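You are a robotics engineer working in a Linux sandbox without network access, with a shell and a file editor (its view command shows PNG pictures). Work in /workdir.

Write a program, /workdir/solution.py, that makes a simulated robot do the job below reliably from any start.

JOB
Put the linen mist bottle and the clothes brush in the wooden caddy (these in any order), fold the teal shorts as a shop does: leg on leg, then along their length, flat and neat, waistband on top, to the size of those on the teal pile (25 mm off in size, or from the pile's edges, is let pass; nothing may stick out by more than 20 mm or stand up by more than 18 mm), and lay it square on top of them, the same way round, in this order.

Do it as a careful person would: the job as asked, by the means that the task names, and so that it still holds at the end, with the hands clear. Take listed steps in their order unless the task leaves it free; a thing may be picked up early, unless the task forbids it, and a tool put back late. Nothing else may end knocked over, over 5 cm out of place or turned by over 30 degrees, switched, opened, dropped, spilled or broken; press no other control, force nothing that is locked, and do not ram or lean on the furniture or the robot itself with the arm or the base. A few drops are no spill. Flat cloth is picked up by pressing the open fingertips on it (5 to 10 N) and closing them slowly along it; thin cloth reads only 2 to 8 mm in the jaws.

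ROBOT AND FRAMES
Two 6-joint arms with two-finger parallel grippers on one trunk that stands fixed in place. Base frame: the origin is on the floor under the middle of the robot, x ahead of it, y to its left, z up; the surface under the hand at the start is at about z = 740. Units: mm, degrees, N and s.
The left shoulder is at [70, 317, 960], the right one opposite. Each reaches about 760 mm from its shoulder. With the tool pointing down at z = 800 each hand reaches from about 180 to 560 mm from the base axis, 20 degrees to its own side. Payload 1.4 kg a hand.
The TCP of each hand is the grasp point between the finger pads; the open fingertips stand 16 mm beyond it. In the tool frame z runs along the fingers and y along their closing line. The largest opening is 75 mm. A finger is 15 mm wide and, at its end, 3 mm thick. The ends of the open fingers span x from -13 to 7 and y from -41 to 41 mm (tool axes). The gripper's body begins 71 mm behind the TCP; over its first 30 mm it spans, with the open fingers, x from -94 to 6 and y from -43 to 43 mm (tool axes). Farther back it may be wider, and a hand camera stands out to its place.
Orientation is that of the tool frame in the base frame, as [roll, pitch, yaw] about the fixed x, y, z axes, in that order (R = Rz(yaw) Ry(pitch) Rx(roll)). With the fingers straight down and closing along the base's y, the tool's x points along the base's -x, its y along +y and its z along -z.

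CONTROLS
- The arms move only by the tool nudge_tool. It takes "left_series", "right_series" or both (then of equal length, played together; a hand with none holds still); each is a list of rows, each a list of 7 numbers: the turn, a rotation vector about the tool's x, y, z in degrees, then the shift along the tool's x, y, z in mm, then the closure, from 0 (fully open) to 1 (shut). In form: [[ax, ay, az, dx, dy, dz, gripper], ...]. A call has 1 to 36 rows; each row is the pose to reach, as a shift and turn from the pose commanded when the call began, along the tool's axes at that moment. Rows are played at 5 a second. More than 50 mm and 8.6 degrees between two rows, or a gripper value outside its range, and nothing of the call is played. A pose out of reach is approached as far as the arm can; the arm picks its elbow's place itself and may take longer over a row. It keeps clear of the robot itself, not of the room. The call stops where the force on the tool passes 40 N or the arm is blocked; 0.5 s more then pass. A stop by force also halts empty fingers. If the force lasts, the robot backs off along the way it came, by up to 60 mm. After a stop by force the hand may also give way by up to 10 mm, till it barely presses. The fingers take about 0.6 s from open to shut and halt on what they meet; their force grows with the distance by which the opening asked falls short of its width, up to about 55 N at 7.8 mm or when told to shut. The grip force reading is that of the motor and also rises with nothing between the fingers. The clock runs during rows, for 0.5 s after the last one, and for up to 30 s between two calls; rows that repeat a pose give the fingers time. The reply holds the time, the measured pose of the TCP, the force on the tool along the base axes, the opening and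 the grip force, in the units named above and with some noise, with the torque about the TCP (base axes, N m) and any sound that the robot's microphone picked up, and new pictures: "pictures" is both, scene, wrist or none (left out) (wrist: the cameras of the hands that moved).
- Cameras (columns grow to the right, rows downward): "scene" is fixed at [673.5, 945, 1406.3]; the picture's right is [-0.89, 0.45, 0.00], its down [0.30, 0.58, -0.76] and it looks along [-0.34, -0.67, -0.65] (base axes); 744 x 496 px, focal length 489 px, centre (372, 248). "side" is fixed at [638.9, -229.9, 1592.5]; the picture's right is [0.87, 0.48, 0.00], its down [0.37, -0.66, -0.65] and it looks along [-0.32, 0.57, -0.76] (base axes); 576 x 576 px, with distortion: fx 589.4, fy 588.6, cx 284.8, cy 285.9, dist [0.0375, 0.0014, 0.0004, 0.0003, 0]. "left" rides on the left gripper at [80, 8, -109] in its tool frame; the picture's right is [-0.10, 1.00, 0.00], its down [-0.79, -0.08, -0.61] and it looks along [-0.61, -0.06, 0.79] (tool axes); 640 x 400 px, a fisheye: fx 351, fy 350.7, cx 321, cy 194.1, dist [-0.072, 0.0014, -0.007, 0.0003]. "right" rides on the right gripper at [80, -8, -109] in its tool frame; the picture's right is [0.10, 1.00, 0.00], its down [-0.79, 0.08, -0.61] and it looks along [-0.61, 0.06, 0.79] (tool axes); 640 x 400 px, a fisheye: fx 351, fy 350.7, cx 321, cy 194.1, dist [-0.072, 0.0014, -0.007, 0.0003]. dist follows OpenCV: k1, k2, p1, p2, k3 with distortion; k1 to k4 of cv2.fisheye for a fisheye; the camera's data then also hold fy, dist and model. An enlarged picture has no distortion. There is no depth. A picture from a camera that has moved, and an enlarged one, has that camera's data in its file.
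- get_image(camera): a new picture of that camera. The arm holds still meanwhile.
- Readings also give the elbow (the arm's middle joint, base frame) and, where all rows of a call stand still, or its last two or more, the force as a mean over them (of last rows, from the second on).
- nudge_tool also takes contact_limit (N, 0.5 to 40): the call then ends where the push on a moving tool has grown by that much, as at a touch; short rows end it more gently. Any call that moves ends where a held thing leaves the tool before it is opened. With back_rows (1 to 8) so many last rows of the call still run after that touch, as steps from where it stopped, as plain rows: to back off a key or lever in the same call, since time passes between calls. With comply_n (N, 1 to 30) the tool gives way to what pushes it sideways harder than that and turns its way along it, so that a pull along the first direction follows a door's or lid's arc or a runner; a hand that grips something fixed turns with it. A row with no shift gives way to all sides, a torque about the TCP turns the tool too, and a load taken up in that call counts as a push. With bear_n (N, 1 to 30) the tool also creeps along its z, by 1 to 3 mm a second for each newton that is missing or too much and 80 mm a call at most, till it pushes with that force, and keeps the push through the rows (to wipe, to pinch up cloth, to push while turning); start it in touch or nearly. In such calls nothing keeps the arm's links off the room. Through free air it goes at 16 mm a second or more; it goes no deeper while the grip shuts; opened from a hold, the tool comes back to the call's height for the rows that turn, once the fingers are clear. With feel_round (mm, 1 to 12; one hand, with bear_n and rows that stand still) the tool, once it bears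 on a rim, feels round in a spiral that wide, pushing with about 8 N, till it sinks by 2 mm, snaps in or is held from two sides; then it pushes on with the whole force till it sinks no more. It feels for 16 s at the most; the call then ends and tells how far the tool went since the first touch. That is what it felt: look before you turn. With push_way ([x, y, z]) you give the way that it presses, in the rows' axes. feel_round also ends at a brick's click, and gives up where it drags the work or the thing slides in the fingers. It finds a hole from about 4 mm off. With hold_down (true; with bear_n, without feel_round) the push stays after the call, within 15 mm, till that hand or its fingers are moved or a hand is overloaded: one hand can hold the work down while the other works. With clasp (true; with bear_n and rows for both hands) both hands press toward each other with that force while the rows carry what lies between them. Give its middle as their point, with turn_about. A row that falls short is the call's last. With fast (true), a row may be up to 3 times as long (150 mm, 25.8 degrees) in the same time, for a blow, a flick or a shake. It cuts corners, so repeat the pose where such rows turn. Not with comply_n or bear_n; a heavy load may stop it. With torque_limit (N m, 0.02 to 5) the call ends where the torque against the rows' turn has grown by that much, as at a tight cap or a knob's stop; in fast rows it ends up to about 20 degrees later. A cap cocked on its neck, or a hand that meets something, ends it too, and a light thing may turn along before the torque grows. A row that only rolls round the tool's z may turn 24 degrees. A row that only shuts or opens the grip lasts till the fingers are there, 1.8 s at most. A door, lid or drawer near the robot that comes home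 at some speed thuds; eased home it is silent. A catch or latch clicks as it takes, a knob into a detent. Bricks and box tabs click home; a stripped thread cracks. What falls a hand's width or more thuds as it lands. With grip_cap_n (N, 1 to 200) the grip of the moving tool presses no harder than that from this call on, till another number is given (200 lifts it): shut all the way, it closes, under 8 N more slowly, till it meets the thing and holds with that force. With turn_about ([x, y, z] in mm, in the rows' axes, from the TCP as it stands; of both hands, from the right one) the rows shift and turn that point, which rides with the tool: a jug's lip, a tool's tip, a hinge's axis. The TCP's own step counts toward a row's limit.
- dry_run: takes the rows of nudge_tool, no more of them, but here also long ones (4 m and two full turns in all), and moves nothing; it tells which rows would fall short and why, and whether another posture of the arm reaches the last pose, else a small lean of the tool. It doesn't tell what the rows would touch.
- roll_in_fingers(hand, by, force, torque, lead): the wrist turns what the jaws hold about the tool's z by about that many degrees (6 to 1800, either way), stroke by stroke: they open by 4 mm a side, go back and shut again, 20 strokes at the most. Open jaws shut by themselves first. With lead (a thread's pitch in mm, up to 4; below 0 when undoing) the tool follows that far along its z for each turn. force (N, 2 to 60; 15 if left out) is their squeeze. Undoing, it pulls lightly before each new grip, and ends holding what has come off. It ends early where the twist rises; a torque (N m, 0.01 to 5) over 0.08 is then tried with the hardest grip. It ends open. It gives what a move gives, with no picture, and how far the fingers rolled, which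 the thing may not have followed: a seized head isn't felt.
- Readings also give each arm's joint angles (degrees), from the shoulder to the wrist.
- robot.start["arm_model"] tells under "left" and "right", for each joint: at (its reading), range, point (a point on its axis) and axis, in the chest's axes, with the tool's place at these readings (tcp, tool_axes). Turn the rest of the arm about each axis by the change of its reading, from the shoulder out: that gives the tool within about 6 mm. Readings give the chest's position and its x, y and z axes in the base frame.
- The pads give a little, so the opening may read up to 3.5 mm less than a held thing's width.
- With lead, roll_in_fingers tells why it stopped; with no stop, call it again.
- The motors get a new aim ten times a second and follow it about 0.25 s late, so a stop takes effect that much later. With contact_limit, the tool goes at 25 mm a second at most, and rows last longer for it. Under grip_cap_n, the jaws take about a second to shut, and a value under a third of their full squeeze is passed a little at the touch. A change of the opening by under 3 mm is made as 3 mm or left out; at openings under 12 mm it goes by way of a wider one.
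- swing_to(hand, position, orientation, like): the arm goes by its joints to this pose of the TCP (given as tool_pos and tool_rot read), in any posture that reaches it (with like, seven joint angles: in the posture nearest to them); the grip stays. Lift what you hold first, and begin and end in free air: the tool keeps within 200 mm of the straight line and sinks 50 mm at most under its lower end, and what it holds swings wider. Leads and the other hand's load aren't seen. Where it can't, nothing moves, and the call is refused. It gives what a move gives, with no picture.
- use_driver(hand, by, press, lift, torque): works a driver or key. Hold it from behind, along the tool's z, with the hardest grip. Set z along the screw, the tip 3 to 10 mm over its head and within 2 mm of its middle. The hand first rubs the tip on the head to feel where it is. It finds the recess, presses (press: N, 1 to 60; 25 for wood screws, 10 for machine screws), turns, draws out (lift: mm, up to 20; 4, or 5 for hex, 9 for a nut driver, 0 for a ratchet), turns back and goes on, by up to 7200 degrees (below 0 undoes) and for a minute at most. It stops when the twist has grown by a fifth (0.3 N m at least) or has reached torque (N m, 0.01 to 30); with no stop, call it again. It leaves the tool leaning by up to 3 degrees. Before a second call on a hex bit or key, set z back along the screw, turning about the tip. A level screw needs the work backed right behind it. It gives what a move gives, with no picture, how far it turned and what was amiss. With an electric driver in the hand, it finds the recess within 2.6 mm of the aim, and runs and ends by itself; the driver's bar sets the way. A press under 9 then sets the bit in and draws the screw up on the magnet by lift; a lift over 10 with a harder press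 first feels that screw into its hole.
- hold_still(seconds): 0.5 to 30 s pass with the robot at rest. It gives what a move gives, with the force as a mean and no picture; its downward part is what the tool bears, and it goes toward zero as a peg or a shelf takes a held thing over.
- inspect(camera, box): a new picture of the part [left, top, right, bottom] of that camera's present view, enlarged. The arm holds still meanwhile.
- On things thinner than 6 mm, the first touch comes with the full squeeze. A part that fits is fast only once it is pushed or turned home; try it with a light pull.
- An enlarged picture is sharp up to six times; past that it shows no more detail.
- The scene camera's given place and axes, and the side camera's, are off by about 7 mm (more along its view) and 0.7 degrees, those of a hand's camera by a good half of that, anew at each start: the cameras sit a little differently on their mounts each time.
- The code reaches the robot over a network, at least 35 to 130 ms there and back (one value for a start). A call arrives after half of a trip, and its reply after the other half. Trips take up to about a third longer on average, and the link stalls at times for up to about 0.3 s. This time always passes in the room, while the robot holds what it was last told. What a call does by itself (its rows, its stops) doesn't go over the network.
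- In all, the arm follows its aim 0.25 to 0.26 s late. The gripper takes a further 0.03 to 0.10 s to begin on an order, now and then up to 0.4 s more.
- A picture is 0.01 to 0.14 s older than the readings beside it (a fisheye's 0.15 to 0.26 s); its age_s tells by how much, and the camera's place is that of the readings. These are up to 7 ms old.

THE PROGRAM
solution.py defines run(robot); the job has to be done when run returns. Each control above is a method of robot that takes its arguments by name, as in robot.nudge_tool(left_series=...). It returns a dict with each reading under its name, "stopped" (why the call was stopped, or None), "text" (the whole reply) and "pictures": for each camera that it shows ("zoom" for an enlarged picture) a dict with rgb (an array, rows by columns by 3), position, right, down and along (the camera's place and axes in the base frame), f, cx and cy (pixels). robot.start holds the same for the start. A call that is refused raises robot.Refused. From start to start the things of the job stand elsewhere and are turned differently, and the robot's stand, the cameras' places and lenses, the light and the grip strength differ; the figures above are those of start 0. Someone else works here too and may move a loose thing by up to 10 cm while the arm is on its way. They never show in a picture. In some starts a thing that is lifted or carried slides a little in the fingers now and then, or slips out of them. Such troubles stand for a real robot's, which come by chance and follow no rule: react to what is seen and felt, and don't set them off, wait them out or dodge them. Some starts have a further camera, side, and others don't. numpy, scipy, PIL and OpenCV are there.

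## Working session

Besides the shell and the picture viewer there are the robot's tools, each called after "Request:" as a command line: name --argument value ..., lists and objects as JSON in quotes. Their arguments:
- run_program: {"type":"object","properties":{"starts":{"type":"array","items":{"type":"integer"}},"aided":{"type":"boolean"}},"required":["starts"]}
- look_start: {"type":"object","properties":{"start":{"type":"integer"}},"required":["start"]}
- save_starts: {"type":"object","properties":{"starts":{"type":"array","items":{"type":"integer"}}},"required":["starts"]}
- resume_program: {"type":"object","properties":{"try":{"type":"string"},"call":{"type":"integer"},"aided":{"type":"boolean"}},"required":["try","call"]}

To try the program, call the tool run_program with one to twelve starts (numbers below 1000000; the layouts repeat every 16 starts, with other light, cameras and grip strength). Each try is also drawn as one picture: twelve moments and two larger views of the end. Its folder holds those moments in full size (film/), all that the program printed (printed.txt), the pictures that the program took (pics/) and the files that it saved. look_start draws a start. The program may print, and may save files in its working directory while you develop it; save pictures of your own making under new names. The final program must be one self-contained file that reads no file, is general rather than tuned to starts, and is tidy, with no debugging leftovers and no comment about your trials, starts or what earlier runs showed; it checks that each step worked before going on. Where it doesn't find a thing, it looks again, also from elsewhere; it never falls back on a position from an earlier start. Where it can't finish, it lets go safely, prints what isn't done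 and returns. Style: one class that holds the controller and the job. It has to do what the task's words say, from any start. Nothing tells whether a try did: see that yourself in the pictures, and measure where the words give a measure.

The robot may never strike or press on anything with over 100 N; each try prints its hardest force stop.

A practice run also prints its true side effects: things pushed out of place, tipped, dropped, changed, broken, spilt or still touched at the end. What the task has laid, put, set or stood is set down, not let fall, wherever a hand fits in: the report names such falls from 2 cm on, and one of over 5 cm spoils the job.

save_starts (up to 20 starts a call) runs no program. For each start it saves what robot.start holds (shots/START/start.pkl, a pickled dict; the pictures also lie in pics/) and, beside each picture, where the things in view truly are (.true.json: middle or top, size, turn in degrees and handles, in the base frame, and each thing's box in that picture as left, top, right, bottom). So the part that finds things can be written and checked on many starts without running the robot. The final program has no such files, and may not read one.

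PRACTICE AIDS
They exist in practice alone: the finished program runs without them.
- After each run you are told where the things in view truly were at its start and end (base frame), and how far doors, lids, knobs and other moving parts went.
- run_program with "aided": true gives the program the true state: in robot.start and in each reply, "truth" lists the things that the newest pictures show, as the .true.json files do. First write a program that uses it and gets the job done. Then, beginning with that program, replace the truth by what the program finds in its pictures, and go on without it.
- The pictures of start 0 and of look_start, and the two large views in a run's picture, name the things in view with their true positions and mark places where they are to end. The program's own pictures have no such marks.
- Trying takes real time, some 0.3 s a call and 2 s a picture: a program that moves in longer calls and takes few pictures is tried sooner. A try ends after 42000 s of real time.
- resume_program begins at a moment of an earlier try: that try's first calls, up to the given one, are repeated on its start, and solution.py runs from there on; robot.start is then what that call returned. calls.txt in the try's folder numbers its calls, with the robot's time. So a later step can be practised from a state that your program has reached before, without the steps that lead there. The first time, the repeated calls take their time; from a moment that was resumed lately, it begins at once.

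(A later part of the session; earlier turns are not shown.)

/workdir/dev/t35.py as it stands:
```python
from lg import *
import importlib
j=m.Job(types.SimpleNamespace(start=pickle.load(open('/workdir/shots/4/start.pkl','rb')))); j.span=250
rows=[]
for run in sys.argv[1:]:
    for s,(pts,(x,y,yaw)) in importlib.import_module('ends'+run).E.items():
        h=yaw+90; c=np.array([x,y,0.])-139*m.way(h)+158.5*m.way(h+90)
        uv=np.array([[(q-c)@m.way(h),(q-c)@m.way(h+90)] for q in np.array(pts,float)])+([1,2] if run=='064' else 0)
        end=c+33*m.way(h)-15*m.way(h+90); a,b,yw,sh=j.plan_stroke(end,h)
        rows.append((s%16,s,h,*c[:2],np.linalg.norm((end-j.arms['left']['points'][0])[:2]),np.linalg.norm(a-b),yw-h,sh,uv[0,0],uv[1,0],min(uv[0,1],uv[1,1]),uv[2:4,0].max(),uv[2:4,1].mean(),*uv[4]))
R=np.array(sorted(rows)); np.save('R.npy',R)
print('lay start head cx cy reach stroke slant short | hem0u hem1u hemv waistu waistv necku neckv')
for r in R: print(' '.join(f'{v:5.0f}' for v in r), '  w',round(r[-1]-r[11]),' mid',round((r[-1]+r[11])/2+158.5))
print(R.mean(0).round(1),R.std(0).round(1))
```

Request:
run_program --starts '[192,193,194,195,196,198,199,201,203,205,206,207]'

```text
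start 192: the program ran to its end; ended at 401 s after 290 calls; force stops 0; side effects: none; picture: runs/070_start192/film.png
truly, at the start (base frame, mm): linen mist bottle middle [353.0, 447.0, 799.0], turned -89.0 degrees; wooden caddy top [592.0, 499.0, 746.0], turned -76.0 degrees; clothes brush middle [378.0, 565.0, 754.0], turned -31.0 degrees; teal shorts middle [458.0, 100.0, 743.0], its own corners (two of the hem, then the upper outer ends) [[220.0, 417.0, 746.0], [220.0, -217.0, 746.0], [700.0, -98.0, 747.0], [699.0, 295.0, 751.0]], the middle of its top edge [700.0, 100.0, 742.0], 100% lying open
truly, at the end (base frame, mm): linen mist bottle middle [619.0, 536.0, 805.0], turned -92.0 degrees; wooden caddy top [592.0, 499.0, 746.0], turned -76.0 degrees; clothes brush middle [585.0, 469.0, 760.0], turned 12.0 degrees; teal shorts middle [547.0, -395.0, 781.0], its own corners (two of the hem, then the upper outer ends) [[585.0, -575.0, 773.0], [577.0, -570.0, 773.0], [688.0, -479.0, 783.0], [691.0, -459.0, 775.0]], the middle of its top edge [708.0, -284.0, 786.0], 30% lying open; folded teal shorts middle [556.0, -411.0, 764.0], turned -100.0 degrees; folded teal shorts middle [550.0, -414.0, 748.0], turned -102.0 degrees; wooden caddy middle [592.0, 499.0, 757.0], turned -76.0 degrees

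start 193: the program ran to its end; ended at 418 s after 289 calls; force stops 0; side effects: none; picture: runs/070_start193/film.png
truly, at the start (base frame, mm): linen mist bottle middle [310.0, 467.0, 799.0], turned -114.0 degrees; wooden caddy top [531.0, 526.0, 746.0], turned -54.0 degrees; clothes brush middle [329.0, 539.0, 754.0], turned -16.0 degrees; teal shorts middle [458.0, 100.0, 743.0], its own corners (two of the hem, then the upper outer ends) [[220.0, 417.0, 746.0], [220.0, -217.0, 746.0], [700.0, -98.0, 747.0], [699.0, 295.0, 751.0]], the middle of its top edge [700.0, 100.0, 742.0], 100% lying open; wooden caddy middle [531.0, 526.0, 757.0], turned -54.0 degrees
truly, at the end (base frame, mm): linen mist bottle middle [543.0, 565.0, 805.0], turned -119.0 degrees; wooden caddy top [532.0, 524.0, 746.0], turned -53.0 degrees; clothes brush middle [541.0, 494.0, 760.0], turned 37.0 degrees; teal shorts middle [443.0, -412.0, 781.0], its own corners (two of the hem, then the upper outer ends) [[512.0, -583.0, 759.0], [499.0, -579.0, 758.0], [593.0, -432.0, 790.0], [608.0, -422.0, 777.0]], the middle of its top edge [557.0, -245.0, 781.0], 30% lying open; folded teal shorts middle [463.0, -418.0, 764.0], turned -80.0 degrees; folded teal shorts middle [460.0, -425.0, 748.0], turned -83.0 degrees; wooden caddy middle [532.0, 524.0, 757.0], turned -53.0 degrees

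start 194: the program ran to its end; ended at 386 s after 285 calls; force stops 0; side effects: none; picture: runs/070_start194/film.png
truly, at the start (base frame, mm): linen mist bottle middle [288.0, 453.0, 799.0], turned -79.0 degrees; wooden caddy top [581.0, 505.0, 746.0], turned -92.0 degrees; clothes brush middle [392.0, 534.0, 754.0], turned 22.0 degrees; teal shorts middle [458.0, 100.0, 743.0], its own corners (two of the hem, then the upper outer ends) [[220.0, 417.0, 746.0], [220.0, -217.0, 746.0], [700.0, -98.0, 747.0], [699.0, 295.0, 751.0]], the middle of its top edge [700.0, 100.0, 742.0], 100% lying open; wooden caddy middle [581.0, 505.0, 757.0], turned -92.0 degrees
truly, at the end (base frame, mm): linen mist bottle middle [617.0, 526.0, 805.0], turned -58.0 degrees; wooden caddy top [581.0, 504.0, 746.0], turned -92.0 degrees; clothes brush middle [577.0, 477.0, 760.0], turned -4.0 degrees; teal shorts middle [391.0, -393.0, 780.0], its own corners (two of the hem, then the upper outer ends) [[462.0, -569.0, 772.0], [441.0, -575.0, 765.0], [543.0, -426.0, 791.0], [544.0, -420.0, 776.0]], the middle of its top edge [516.0, -235.0, 779.0], 31% lying open; folded teal shorts middle [404.0, -412.0, 764.0], turned -84.0 degrees; folded teal shorts middle [399.0, -423.0, 748.0], turned -87.0 degrees; wooden caddy middle [581.0, 504.0, 757.0], turned -92.0 degrees

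start 195: the program ran to its end; ended at 407 s after 284 calls; force stops 0; side effects: none; picture: runs/070_start195/film.png
truly, at the start (base frame, mm): linen mist bottle middle [280.0, 467.0, 799.0], turned -96.0 degrees; wooden caddy top [535.0, 512.0, 746.0], turned -124.0 degrees; clothes brush middle [284.0, 559.0, 754.0], turned 7.0 degrees; teal shorts middle [458.0, 100.0, 743.0], its own corners (two of the hem, then the upper outer ends) [[220.0, 417.0, 746.0], [220.0, -217.0, 746.0], [700.0, -98.0, 747.0], [699.0, 295.0, 751.0]], the middle of its top edge [700.0, 100.0, 742.0], 100% lying open; wooden caddy middle [535.0, 512.0, 757.0], turned -124.0 degrees
truly, at the end (base frame, mm): linen mist bottle middle [577.0, 513.0, 805.0], turned -111.0 degrees; wooden caddy top [533.0, 512.0, 746.0], turned -124.0 degrees; clothes brush middle [500.0, 527.0, 760.0], turned 51.0 degrees; teal shorts middle [568.0, -406.0, 781.0], its own corners (two of the hem, then the upper outer ends) [[629.0, -573.0, 774.0], [620.0, -568.0, 773.0], [728.0, -449.0, 793.0], [730.0, -435.0, 774.0]], the middle of its top edge [706.0, -257.0, 779.0], 30% lying open; wooden caddy middle [533.0, 512.0, 757.0], turned -124.0 degrees; folded teal shorts middle [582.0, -428.0, 764.0], turned -83.0 degrees; folded teal shorts middle [577.0, -437.0, 748.0], turned -86.0 degrees

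start 196: the program ran to its end; ended at 396 s after 284 calls; force stops 0; side effects: none; picture: runs/070_start196/film.png
truly, at the start (base frame, mm): linen mist bottle middle [400.0, 465.0, 799.0], turned -82.0 degrees; wooden caddy top [556.0, 512.0, 746.0], turned -114.0 degrees; clothes brush middle [377.0, 578.0, 754.0], turned 20.0 degrees; teal shorts middle [458.0, 100.0, 743.0], its own corners (two of the hem, then the upper outer ends) [[220.0, 417.0, 746.0], [220.0, -217.0, 746.0], [700.0, -98.0, 747.0], [699.0, 295.0, 751.0]], the middle of its top edge [700.0, 100.0, 742.0], 100% lying open; wooden caddy middle [556.0, 512.0, 757.0], turned -114.0 degrees
truly, at the end (base frame, mm): linen mist bottle middle [597.0, 518.0, 805.0], turned -85.0 degrees; wooden caddy top [554.0, 508.0, 746.0], turned -113.0 degrees; clothes brush middle [535.0, 484.0, 760.0], turned -23.0 degrees; teal shorts middle [546.0, -355.0, 781.0], its own corners (two of the hem, then the upper outer ends) [[650.0, -515.0, 772.0], [632.0, -516.0, 773.0], [705.0, -361.0, 797.0], [708.0, -353.0, 777.0]], the middle of its top edge [647.0, -178.0, 778.0], 31% lying open; folded teal shorts middle [560.0, -382.0, 764.0], turned -76.0 degrees; folded teal shorts middle [556.0, -387.0, 748.0], turned -79.0 degrees; wooden caddy middle [554.0, 508.0, 757.0], turned -113.0 degrees

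start 198: the program ran to its end; ended at 427 s after 289 calls; force stops 0; side effects: none; picture: runs/070_start198/film.png
truly, at the start (base frame, mm): linen mist bottle middle [367.0, 472.0, 799.0], turned -84.0 degrees; wooden caddy top [576.0, 516.0, 746.0], turned -61.0 degrees; clothes brush middle [351.0, 554.0, 754.0], turned -26.0 degrees; teal shorts middle [458.0, 100.0, 743.0], its own corners (two of the hem, then the upper outer ends) [[220.0, 417.0, 746.0], [220.0, -217.0, 746.0], [700.0, -98.0, 747.0], [699.0, 295.0, 751.0]], the middle of its top edge [700.0, 100.0, 742.0], 100% lying open; wooden caddy middle [576.0, 516.0, 757.0], turned -61.0 degrees
truly, at the end (base frame, mm): linen mist bottle middle [595.0, 556.0, 805.0], turned -88.0 degrees; wooden caddy top [576.0, 516.0, 746.0], turned -61.0 degrees; clothes brush middle [586.0, 487.0, 760.0], turned 32.0 degrees; teal shorts middle [524.0, -379.0, 781.0], its own corners (two of the hem, then the upper outer ends) [[596.0, -545.0, 773.0], [581.0, -540.0, 773.0], [673.0, -436.0, 789.0], [675.0, -419.0, 777.0]], the middle of its top edge [662.0, -242.0, 780.0], 30% lying open; folded teal shorts middle [537.0, -400.0, 764.0], turned -88.0 degrees; folded teal shorts middle [531.0, -414.0, 748.0], turned -91.0 degrees; wooden caddy middle [576.0, 516.0, 757.0], turned -61.0 degrees

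start 199: the program ran to its end; ended at 408 s after 289 calls; force stops 0; side effects: none; picture: runs/070_start199/film.png
truly, at the start (base frame, mm): linen mist bottle middle [301.0, 455.0, 799.0], turned -109.0 degrees; wooden caddy top [526.0, 516.0, 746.0], turned -63.0 degrees; clothes brush middle [266.0, 544.0, 754.0], turned -46.0 degrees; teal shorts middle [458.0, 100.0, 743.0], its own corners (two of the hem, then the upper outer ends) [[220.0, 417.0, 746.0], [220.0, -217.0, 746.0], [700.0, -98.0, 747.0], [699.0, 295.0, 751.0]], the middle of its top edge [700.0, 100.0, 742.0], 100% lying open; wooden caddy middle [526.0, 516.0, 757.0], turned -63.0 degrees
truly, at the end (base frame, mm): linen mist bottle middle [545.0, 557.0, 805.0], turned -114.0 degrees; wooden caddy top [527.0, 515.0, 746.0], turned -63.0 degrees; clothes brush middle [533.0, 486.0, 760.0], turned 28.0 degrees; teal shorts middle [421.0, -378.0, 780.0], its own corners (two of the hem, then the upper outer ends) [[445.0, -558.0, 773.0], [427.0, -556.0, 773.0], [551.0, -464.0, 791.0], [557.0, -463.0, 776.0]], the middle of its top edge [594.0, -279.0, 777.0], 30% lying open; folded teal shorts middle [429.0, -400.0, 764.0], turned -99.0 degrees; folded teal shorts middle [423.0, -404.0, 748.0], turned -102.0 degrees; wooden caddy middle [527.0, 515.0, 757.0], turned -63.0 degrees

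start 201: the program ran to its end; ended at 381 s after 285 calls; force stops 0; side effects: none; picture: runs/070_start201/film.png
truly, at the start (base frame, mm): linen mist bottle middle [380.0, 464.0, 799.0], turned -88.0 degrees; wooden caddy top [541.0, 495.0, 746.0], turned -97.0 degrees; clothes brush middle [281.0, 529.0, 754.0], turned -15.0 degrees; teal shorts middle [458.0, 100.0, 743.0], its own corners (two of the hem, then the upper outer ends) [[220.0, 417.0, 746.0], [220.0, -217.0, 746.0], [700.0, -98.0, 747.0], [699.0, 295.0, 751.0]], the middle of its top edge [700.0, 100.0, 742.0], 100% lying open
truly, at the end (base frame, mm): linen mist bottle middle [583.0, 518.0, 805.0], turned -92.0 degrees; wooden caddy top [540.0, 492.0, 746.0], turned -97.0 degrees; clothes brush middle [531.0, 463.0, 760.0], turned -6.0 degrees; teal shorts middle [443.0, -394.0, 781.0], its own corners (two of the hem, then the upper outer ends) [[542.0, -545.0, 770.0], [529.0, -551.0, 773.0], [595.0, -421.0, 791.0], [600.0, -416.0, 777.0]], the middle of its top edge [554.0, -232.0, 778.0], 29% lying open; folded teal shorts middle [457.0, -409.0, 764.0], turned -78.0 degrees; folded teal shorts middle [455.0, -415.0, 748.0], turned -81.0 degrees; wooden caddy middle [540.0, 492.0, 757.0], turned -97.0 degrees

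start 203: the program ran to its end; ended at 405 s after 284 calls; force stops 0; side effects: none; picture: runs/070_start203/film.png
truly, at the start (base frame, mm): linen mist bottle middle [393.0, 449.0, 799.0], turned -67.0 degrees; wooden caddy top [559.0, 512.0, 746.0], turned -94.0 degrees; clothes brush middle [393.0, 604.0, 754.0], turned 18.0 degrees; teal shorts middle [458.0, 100.0, 743.0], its own corners (two of the hem, then the upper outer ends) [[220.0, 417.0, 746.0], [220.0, -217.0, 746.0], [700.0, -98.0, 747.0], [699.0, 295.0, 751.0]], the middle of its top edge [700.0, 100.0, 742.0], 100% lying open
truly, at the end (base frame, mm): linen mist bottle middle [595.0, 534.0, 805.0], turned -65.0 degrees; wooden caddy top [560.0, 508.0, 746.0], turned -92.0 degrees; clothes brush middle [551.0, 478.0, 760.0], turned -2.0 degrees; teal shorts middle [420.0, -418.0, 780.0], its own corners (two of the hem, then the upper outer ends) [[482.0, -589.0, 768.0], [458.0, -602.0, 766.0], [566.0, -465.0, 792.0], [570.0, -464.0, 776.0]], the middle of its top edge [554.0, -273.0, 778.0], 30% lying open; folded teal shorts middle [427.0, -436.0, 764.0], turned -91.0 degrees; folded teal shorts middle [419.0, -447.0, 748.0], turned -94.0 degrees; wooden caddy middle [560.0, 508.0, 757.0], turned -92.0 degrees

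start 205: the program ran to its end; ended at 395 s after 284 calls; force stops 0; side effects: none; picture: runs/070_start205/film.png
truly, at the start (base frame, mm): linen mist bottle middle [261.0, 470.0, 799.0], turned -123.0 degrees; wooden caddy top [535.0, 484.0, 746.0], turned -84.0 degrees; clothes brush middle [367.0, 457.0, 754.0], turned -45.0 degrees; teal shorts middle [458.0, 100.0, 743.0], its own corners (two of the hem, then the upper outer ends) [[220.0, 417.0, 746.0], [220.0, -217.0, 746.0], [700.0, -98.0, 747.0], [699.0, 295.0, 751.0]], the middle of its top edge [700.0, 100.0, 742.0], 100% lying open; wooden caddy middle [535.0, 484.0, 757.0], turned -84.0 degrees
truly, at the end (base frame, mm): linen mist bottle middle [567.0, 516.0, 805.0], turned -140.0 degrees; wooden caddy top [535.0, 483.0, 746.0], turned -84.0 degrees; clothes brush middle [528.0, 455.0, 760.0], turned 6.0 degrees; teal shorts middle [509.0, -393.0, 781.0], its own corners (two of the hem, then the upper outer ends) [[573.0, -565.0, 773.0], [562.0, -565.0, 772.0], [652.0, -451.0, 785.0], [662.0, -429.0, 778.0]], the middle of its top edge [639.0, -256.0, 789.0], 29% lying open; folded teal shorts middle [529.0, -407.0, 764.0], turned -86.0 degrees; folded teal shorts middle [523.0, -418.0, 748.0], turned -88.0 degrees; wooden caddy middle [535.0, 483.0, 757.0], turned -84.0 degrees

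start 206: the program ran to its end; ended at 394 s after 284 calls; force stops 0; side effects: none; picture: runs/070_start206/film.png
truly, at the start (base frame, mm): linen mist bottle middle [365.0, 466.0, 799.0], turned -116.0 degrees; wooden caddy top [563.0, 515.0, 746.0], turned -88.0 degrees; clothes brush middle [352.0, 582.0, 754.0], turned 23.0 degrees; teal shorts middle [458.0, 100.0, 743.0], its own corners (two of the hem, then the upper outer ends) [[220.0, 417.0, 746.0], [220.0, -217.0, 746.0], [700.0, -98.0, 747.0], [699.0, 295.0, 751.0]], the middle of its top edge [700.0, 100.0, 742.0], 100% lying open; wooden caddy middle [563.0, 515.0, 757.0], turned -88.0 degrees
truly, at the end (base frame, mm): linen mist bottle middle [593.0, 537.0, 805.0], turned -120.0 degrees; wooden caddy top [563.0, 511.0, 746.0], turned -87.0 degrees; clothes brush middle [554.0, 480.0, 760.0], turned 4.0 degrees; teal shorts middle [552.0, -373.0, 781.0], its own corners (two of the hem, then the upper outer ends) [[572.0, -551.0, 774.0], [552.0, -543.0, 774.0], [681.0, -468.0, 793.0], [684.0, -462.0, 778.0]], the middle of its top edge [728.0, -280.0, 777.0], 30% lying open; folded teal shorts middle [565.0, -398.0, 764.0], turned -108.0 degrees; folded teal shorts middle [564.0, -397.0, 748.0], turned -110.0 degrees; wooden caddy middle [563.0, 511.0, 757.0], turned -87.0 degrees

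start 207: the program ran to its end; ended at 381 s after 284 calls; force stops 0; side effects: none; picture: runs/070_start207/film.png
truly, at the start (base frame, mm): linen mist bottle middle [345.0, 469.0, 799.0], turned -97.0 degrees; wooden caddy top [517.0, 520.0, 746.0], turned -114.0 degrees; clothes brush middle [351.0, 569.0, 754.0], turned -3.0 degrees; teal shorts middle [458.0, 100.0, 743.0], its own corners (two of the hem, then the upper outer ends) [[220.0, 417.0, 746.0], [220.0, -217.0, 746.0], [700.0, -98.0, 747.0], [699.0, 295.0, 751.0]], the middle of its top edge [700.0, 100.0, 742.0], 100% lying open; wooden caddy middle [517.0, 520.0, 757.0], turned -114.0 degrees
truly, at the end (base frame, mm): linen mist bottle middle [558.0, 526.0, 805.0], turned -98.0 degrees; wooden caddy top [516.0, 517.0, 746.0], turned -114.0 degrees; clothes brush middle [493.0, 494.0, 760.0], turned -29.0 degrees; teal shorts middle [469.0, -373.0, 780.0], its own corners (two of the hem, then the upper outer ends) [[514.0, -556.0, 772.0], [496.0, -550.0, 773.0], [611.0, -440.0, 790.0], [615.0, -439.0, 777.0]], the middle of its top edge [625.0, -248.0, 777.0], 30% lying open; folded teal shorts middle [479.0, -392.0, 764.0], turned -93.0 degrees; folded teal shorts middle [470.0, -401.0, 748.0], turned -95.0 degrees; wooden caddy middle [516.0, 517.0, 757.0], turned -114.0 degrees
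```

```bash
cd /workdir; cat src_070/[a-h]_*.py | cmp - solution.py && echo same; cat > dev/ends070.py <<'E'
E={192:([[585,-575,773],[577,-570,773],[688,-479,783],[691,-459,775],[708,-284,786]],(556,-411,-100)),
193:([[512,-583,759],[499,-579,758],[593,-432,790],[608,-422,777],[557,-245,781]],(463,-418,-80)),
194:([[462,-569,772],[441,-575,765],[543,-426,791],[544,-420,776],[516,-235,779]],(404,-412,-84)),
195:([[629,-573,774],[620,-568,773],[728,-449,793],[730,-435,774],[706,-257,779]],(582,-428,-83)),
196:([[650,-515,772],[632,-516,773],[705,-361,797],[708,-353,777],[647,-178,778]],(560,-382,-76)),
198:([[596,-545,773],[581,-540,773],[673,-436,789],[675,-419,777],[662,-242,780]],(537,-400,-88)),
199:([[445,-558,773],[427,-556,773],[551,-464,791],[557,-463,776],[594,-279,777]],(429,-400,-99)),
201:([[542,-545,770],[529,-551,773],[595,-421,791],[600,-416,777],[554,-232,778]],(457,-409,-78)),
203:([[482,-589,768],[458,-602,766],[566,-465,792],[570,-464,776],[554,-273,778]],(427,-436,-91)),
205:([[573,-565,773],[562,-565,772],[652,-451,785],[662,-429,778],[639,-256,789]],(529,-407,-86)),
206:([[572,-551,774],[552,-543,774],[681,-468,793],[684,-462,778],[728,-280,777]],(565,-398,-108)),
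207:([[514,-556,772],[496,-550,773],[611,-440,790],[615,-439,777],[625,-248,777]],(479,-392,-93))}
E
grep . runs/070_start*/printed.txt; cd dev; python3 t34.py 070 >/dev/null; python3 t35.py 070
```

```text
same
lay start head cx cy reach stroke slant short | hem0u hem1u hemv waistu waistv necku neckv
    0   192   -10   447  -231   691   260    54    55   196   187  -315   281  -192   267    -7   w 308  mid -3
    1   193    10   299  -286   655   290    30    55   159   146  -330   281  -191   262    -4   w 325  mid -8
    2   194     6   249  -269   622   290    30    55   180   159  -324   277  -184   269     6   w 330  mid -1
    3   195     7   425  -288   719   290    54    25   168   160  -308   285  -190   283    -4   w 304  mid 2
    4   196    14   387  -262   674   290    30    55   194   176  -309   290  -170   273    18   w 328  mid 13
    6   198     2   393  -246   669   290    36    55   193   178  -305   276  -191   269    -5   w 301  mid 3
    7   199    -9   317  -222   613   290    30    55   180   161  -313   275  -202   283   -13   w 300  mid -5
    9   201    12   288  -283   647   290    30    55   194   180  -312   277  -197   271    -6   w 307  mid 0
   11   203    -1   291  -275   647   290    30    55   197   173  -324   282  -185   263     7   w 331  mid 0
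   13   205     4   379  -259   672   290    33    55   172   161  -319   270  -200   259   -16   w 304  mid -9
   14   206   -18   482  -204   693   230    60    55   193   171  -302   272  -186   258     4   w 306  mid 10
   15   207    -3   348  -226   631   290    30    55   183   164  -320   277  -199   277    -7   w 313  mid -5
[   7.1  199.1    1.2  358.6 -254.2  661.1  282.5   37.2   52.5  183.9  168.1 -315.2  278.7 -190.6  269.4   -2.2] [ 5.   5.   9.3 68.7 26.8 30.1 17.9 11.1  8.3 12.1 11.   8.1  5.2  8.5  8.1  9. ]
```

View /workdir/dev/m2.png

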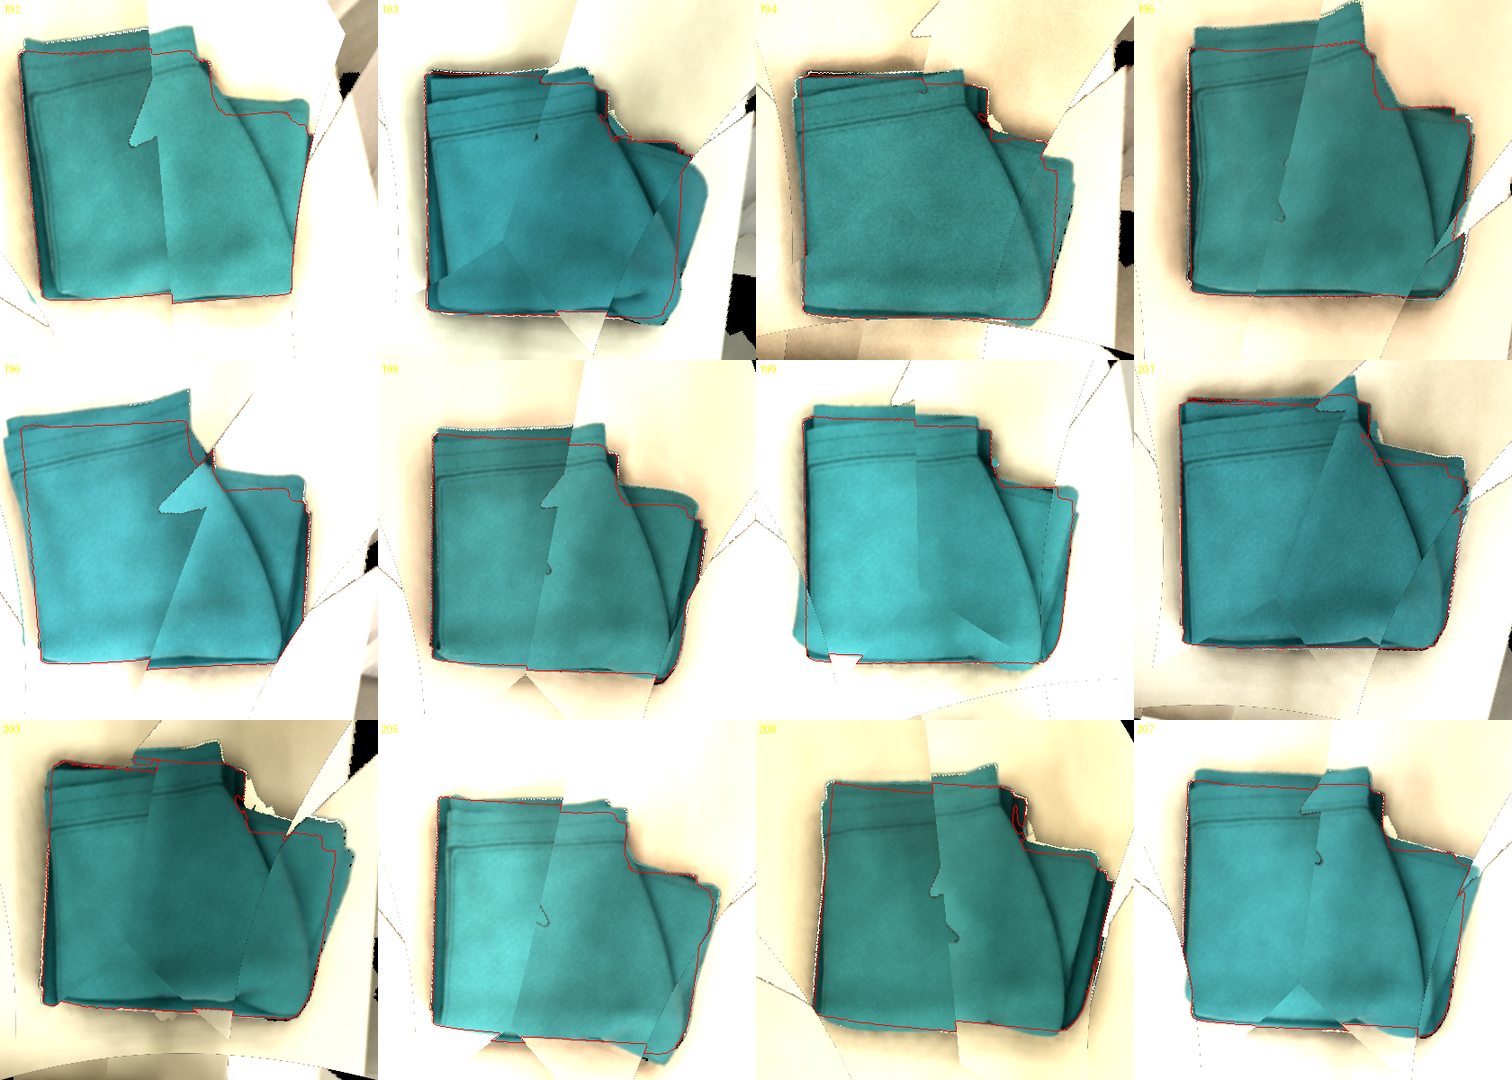

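```bash
cd /workdir && cat src_070/[a-h]_*.py | cmp - solution.py && echo same && python3 -m py_compile solution.py && wc -l solution.py && grep -nE "^class |^def |^import |^from " solution.py; echo ---; grep -nE "open\(|pickle|truth|imwrite|\.save\(|np\.load|imread" solution.py; echo ---; grep -nE "print\(" solution.py; echo ---; grep -niE "#.*(start [0-9]|trial|try [0-9]|run [0-9]|earlier)" solution.py
```

```text
same
1076 solution.py
6:import itertools
8:import cv2
9:import numpy as np
10:from scipy import ndimage
11:from scipy.spatial import cKDTree
12:from scipy.spatial.transform import Rotation
58:def way(azimuth):
63:def azimuth(vector):
67:def turn(vector):
72:def turn_vector(matrix):
76:def pointing(yaw=0.0, ahead=0.0, aside=0.0):
82:def at_level(points, z):
88:def between(stations, step):
103:def nearest_heading(heading, to, period):
108:def largest(mask):
114:def hull(mask):
122:def slopes_of(function, values):
129:class Job:
1075:def run(robot):
---
---
1069:            print(f"Stopped: {trouble}. Not done: {'; '.join(steps)}.")
---
```

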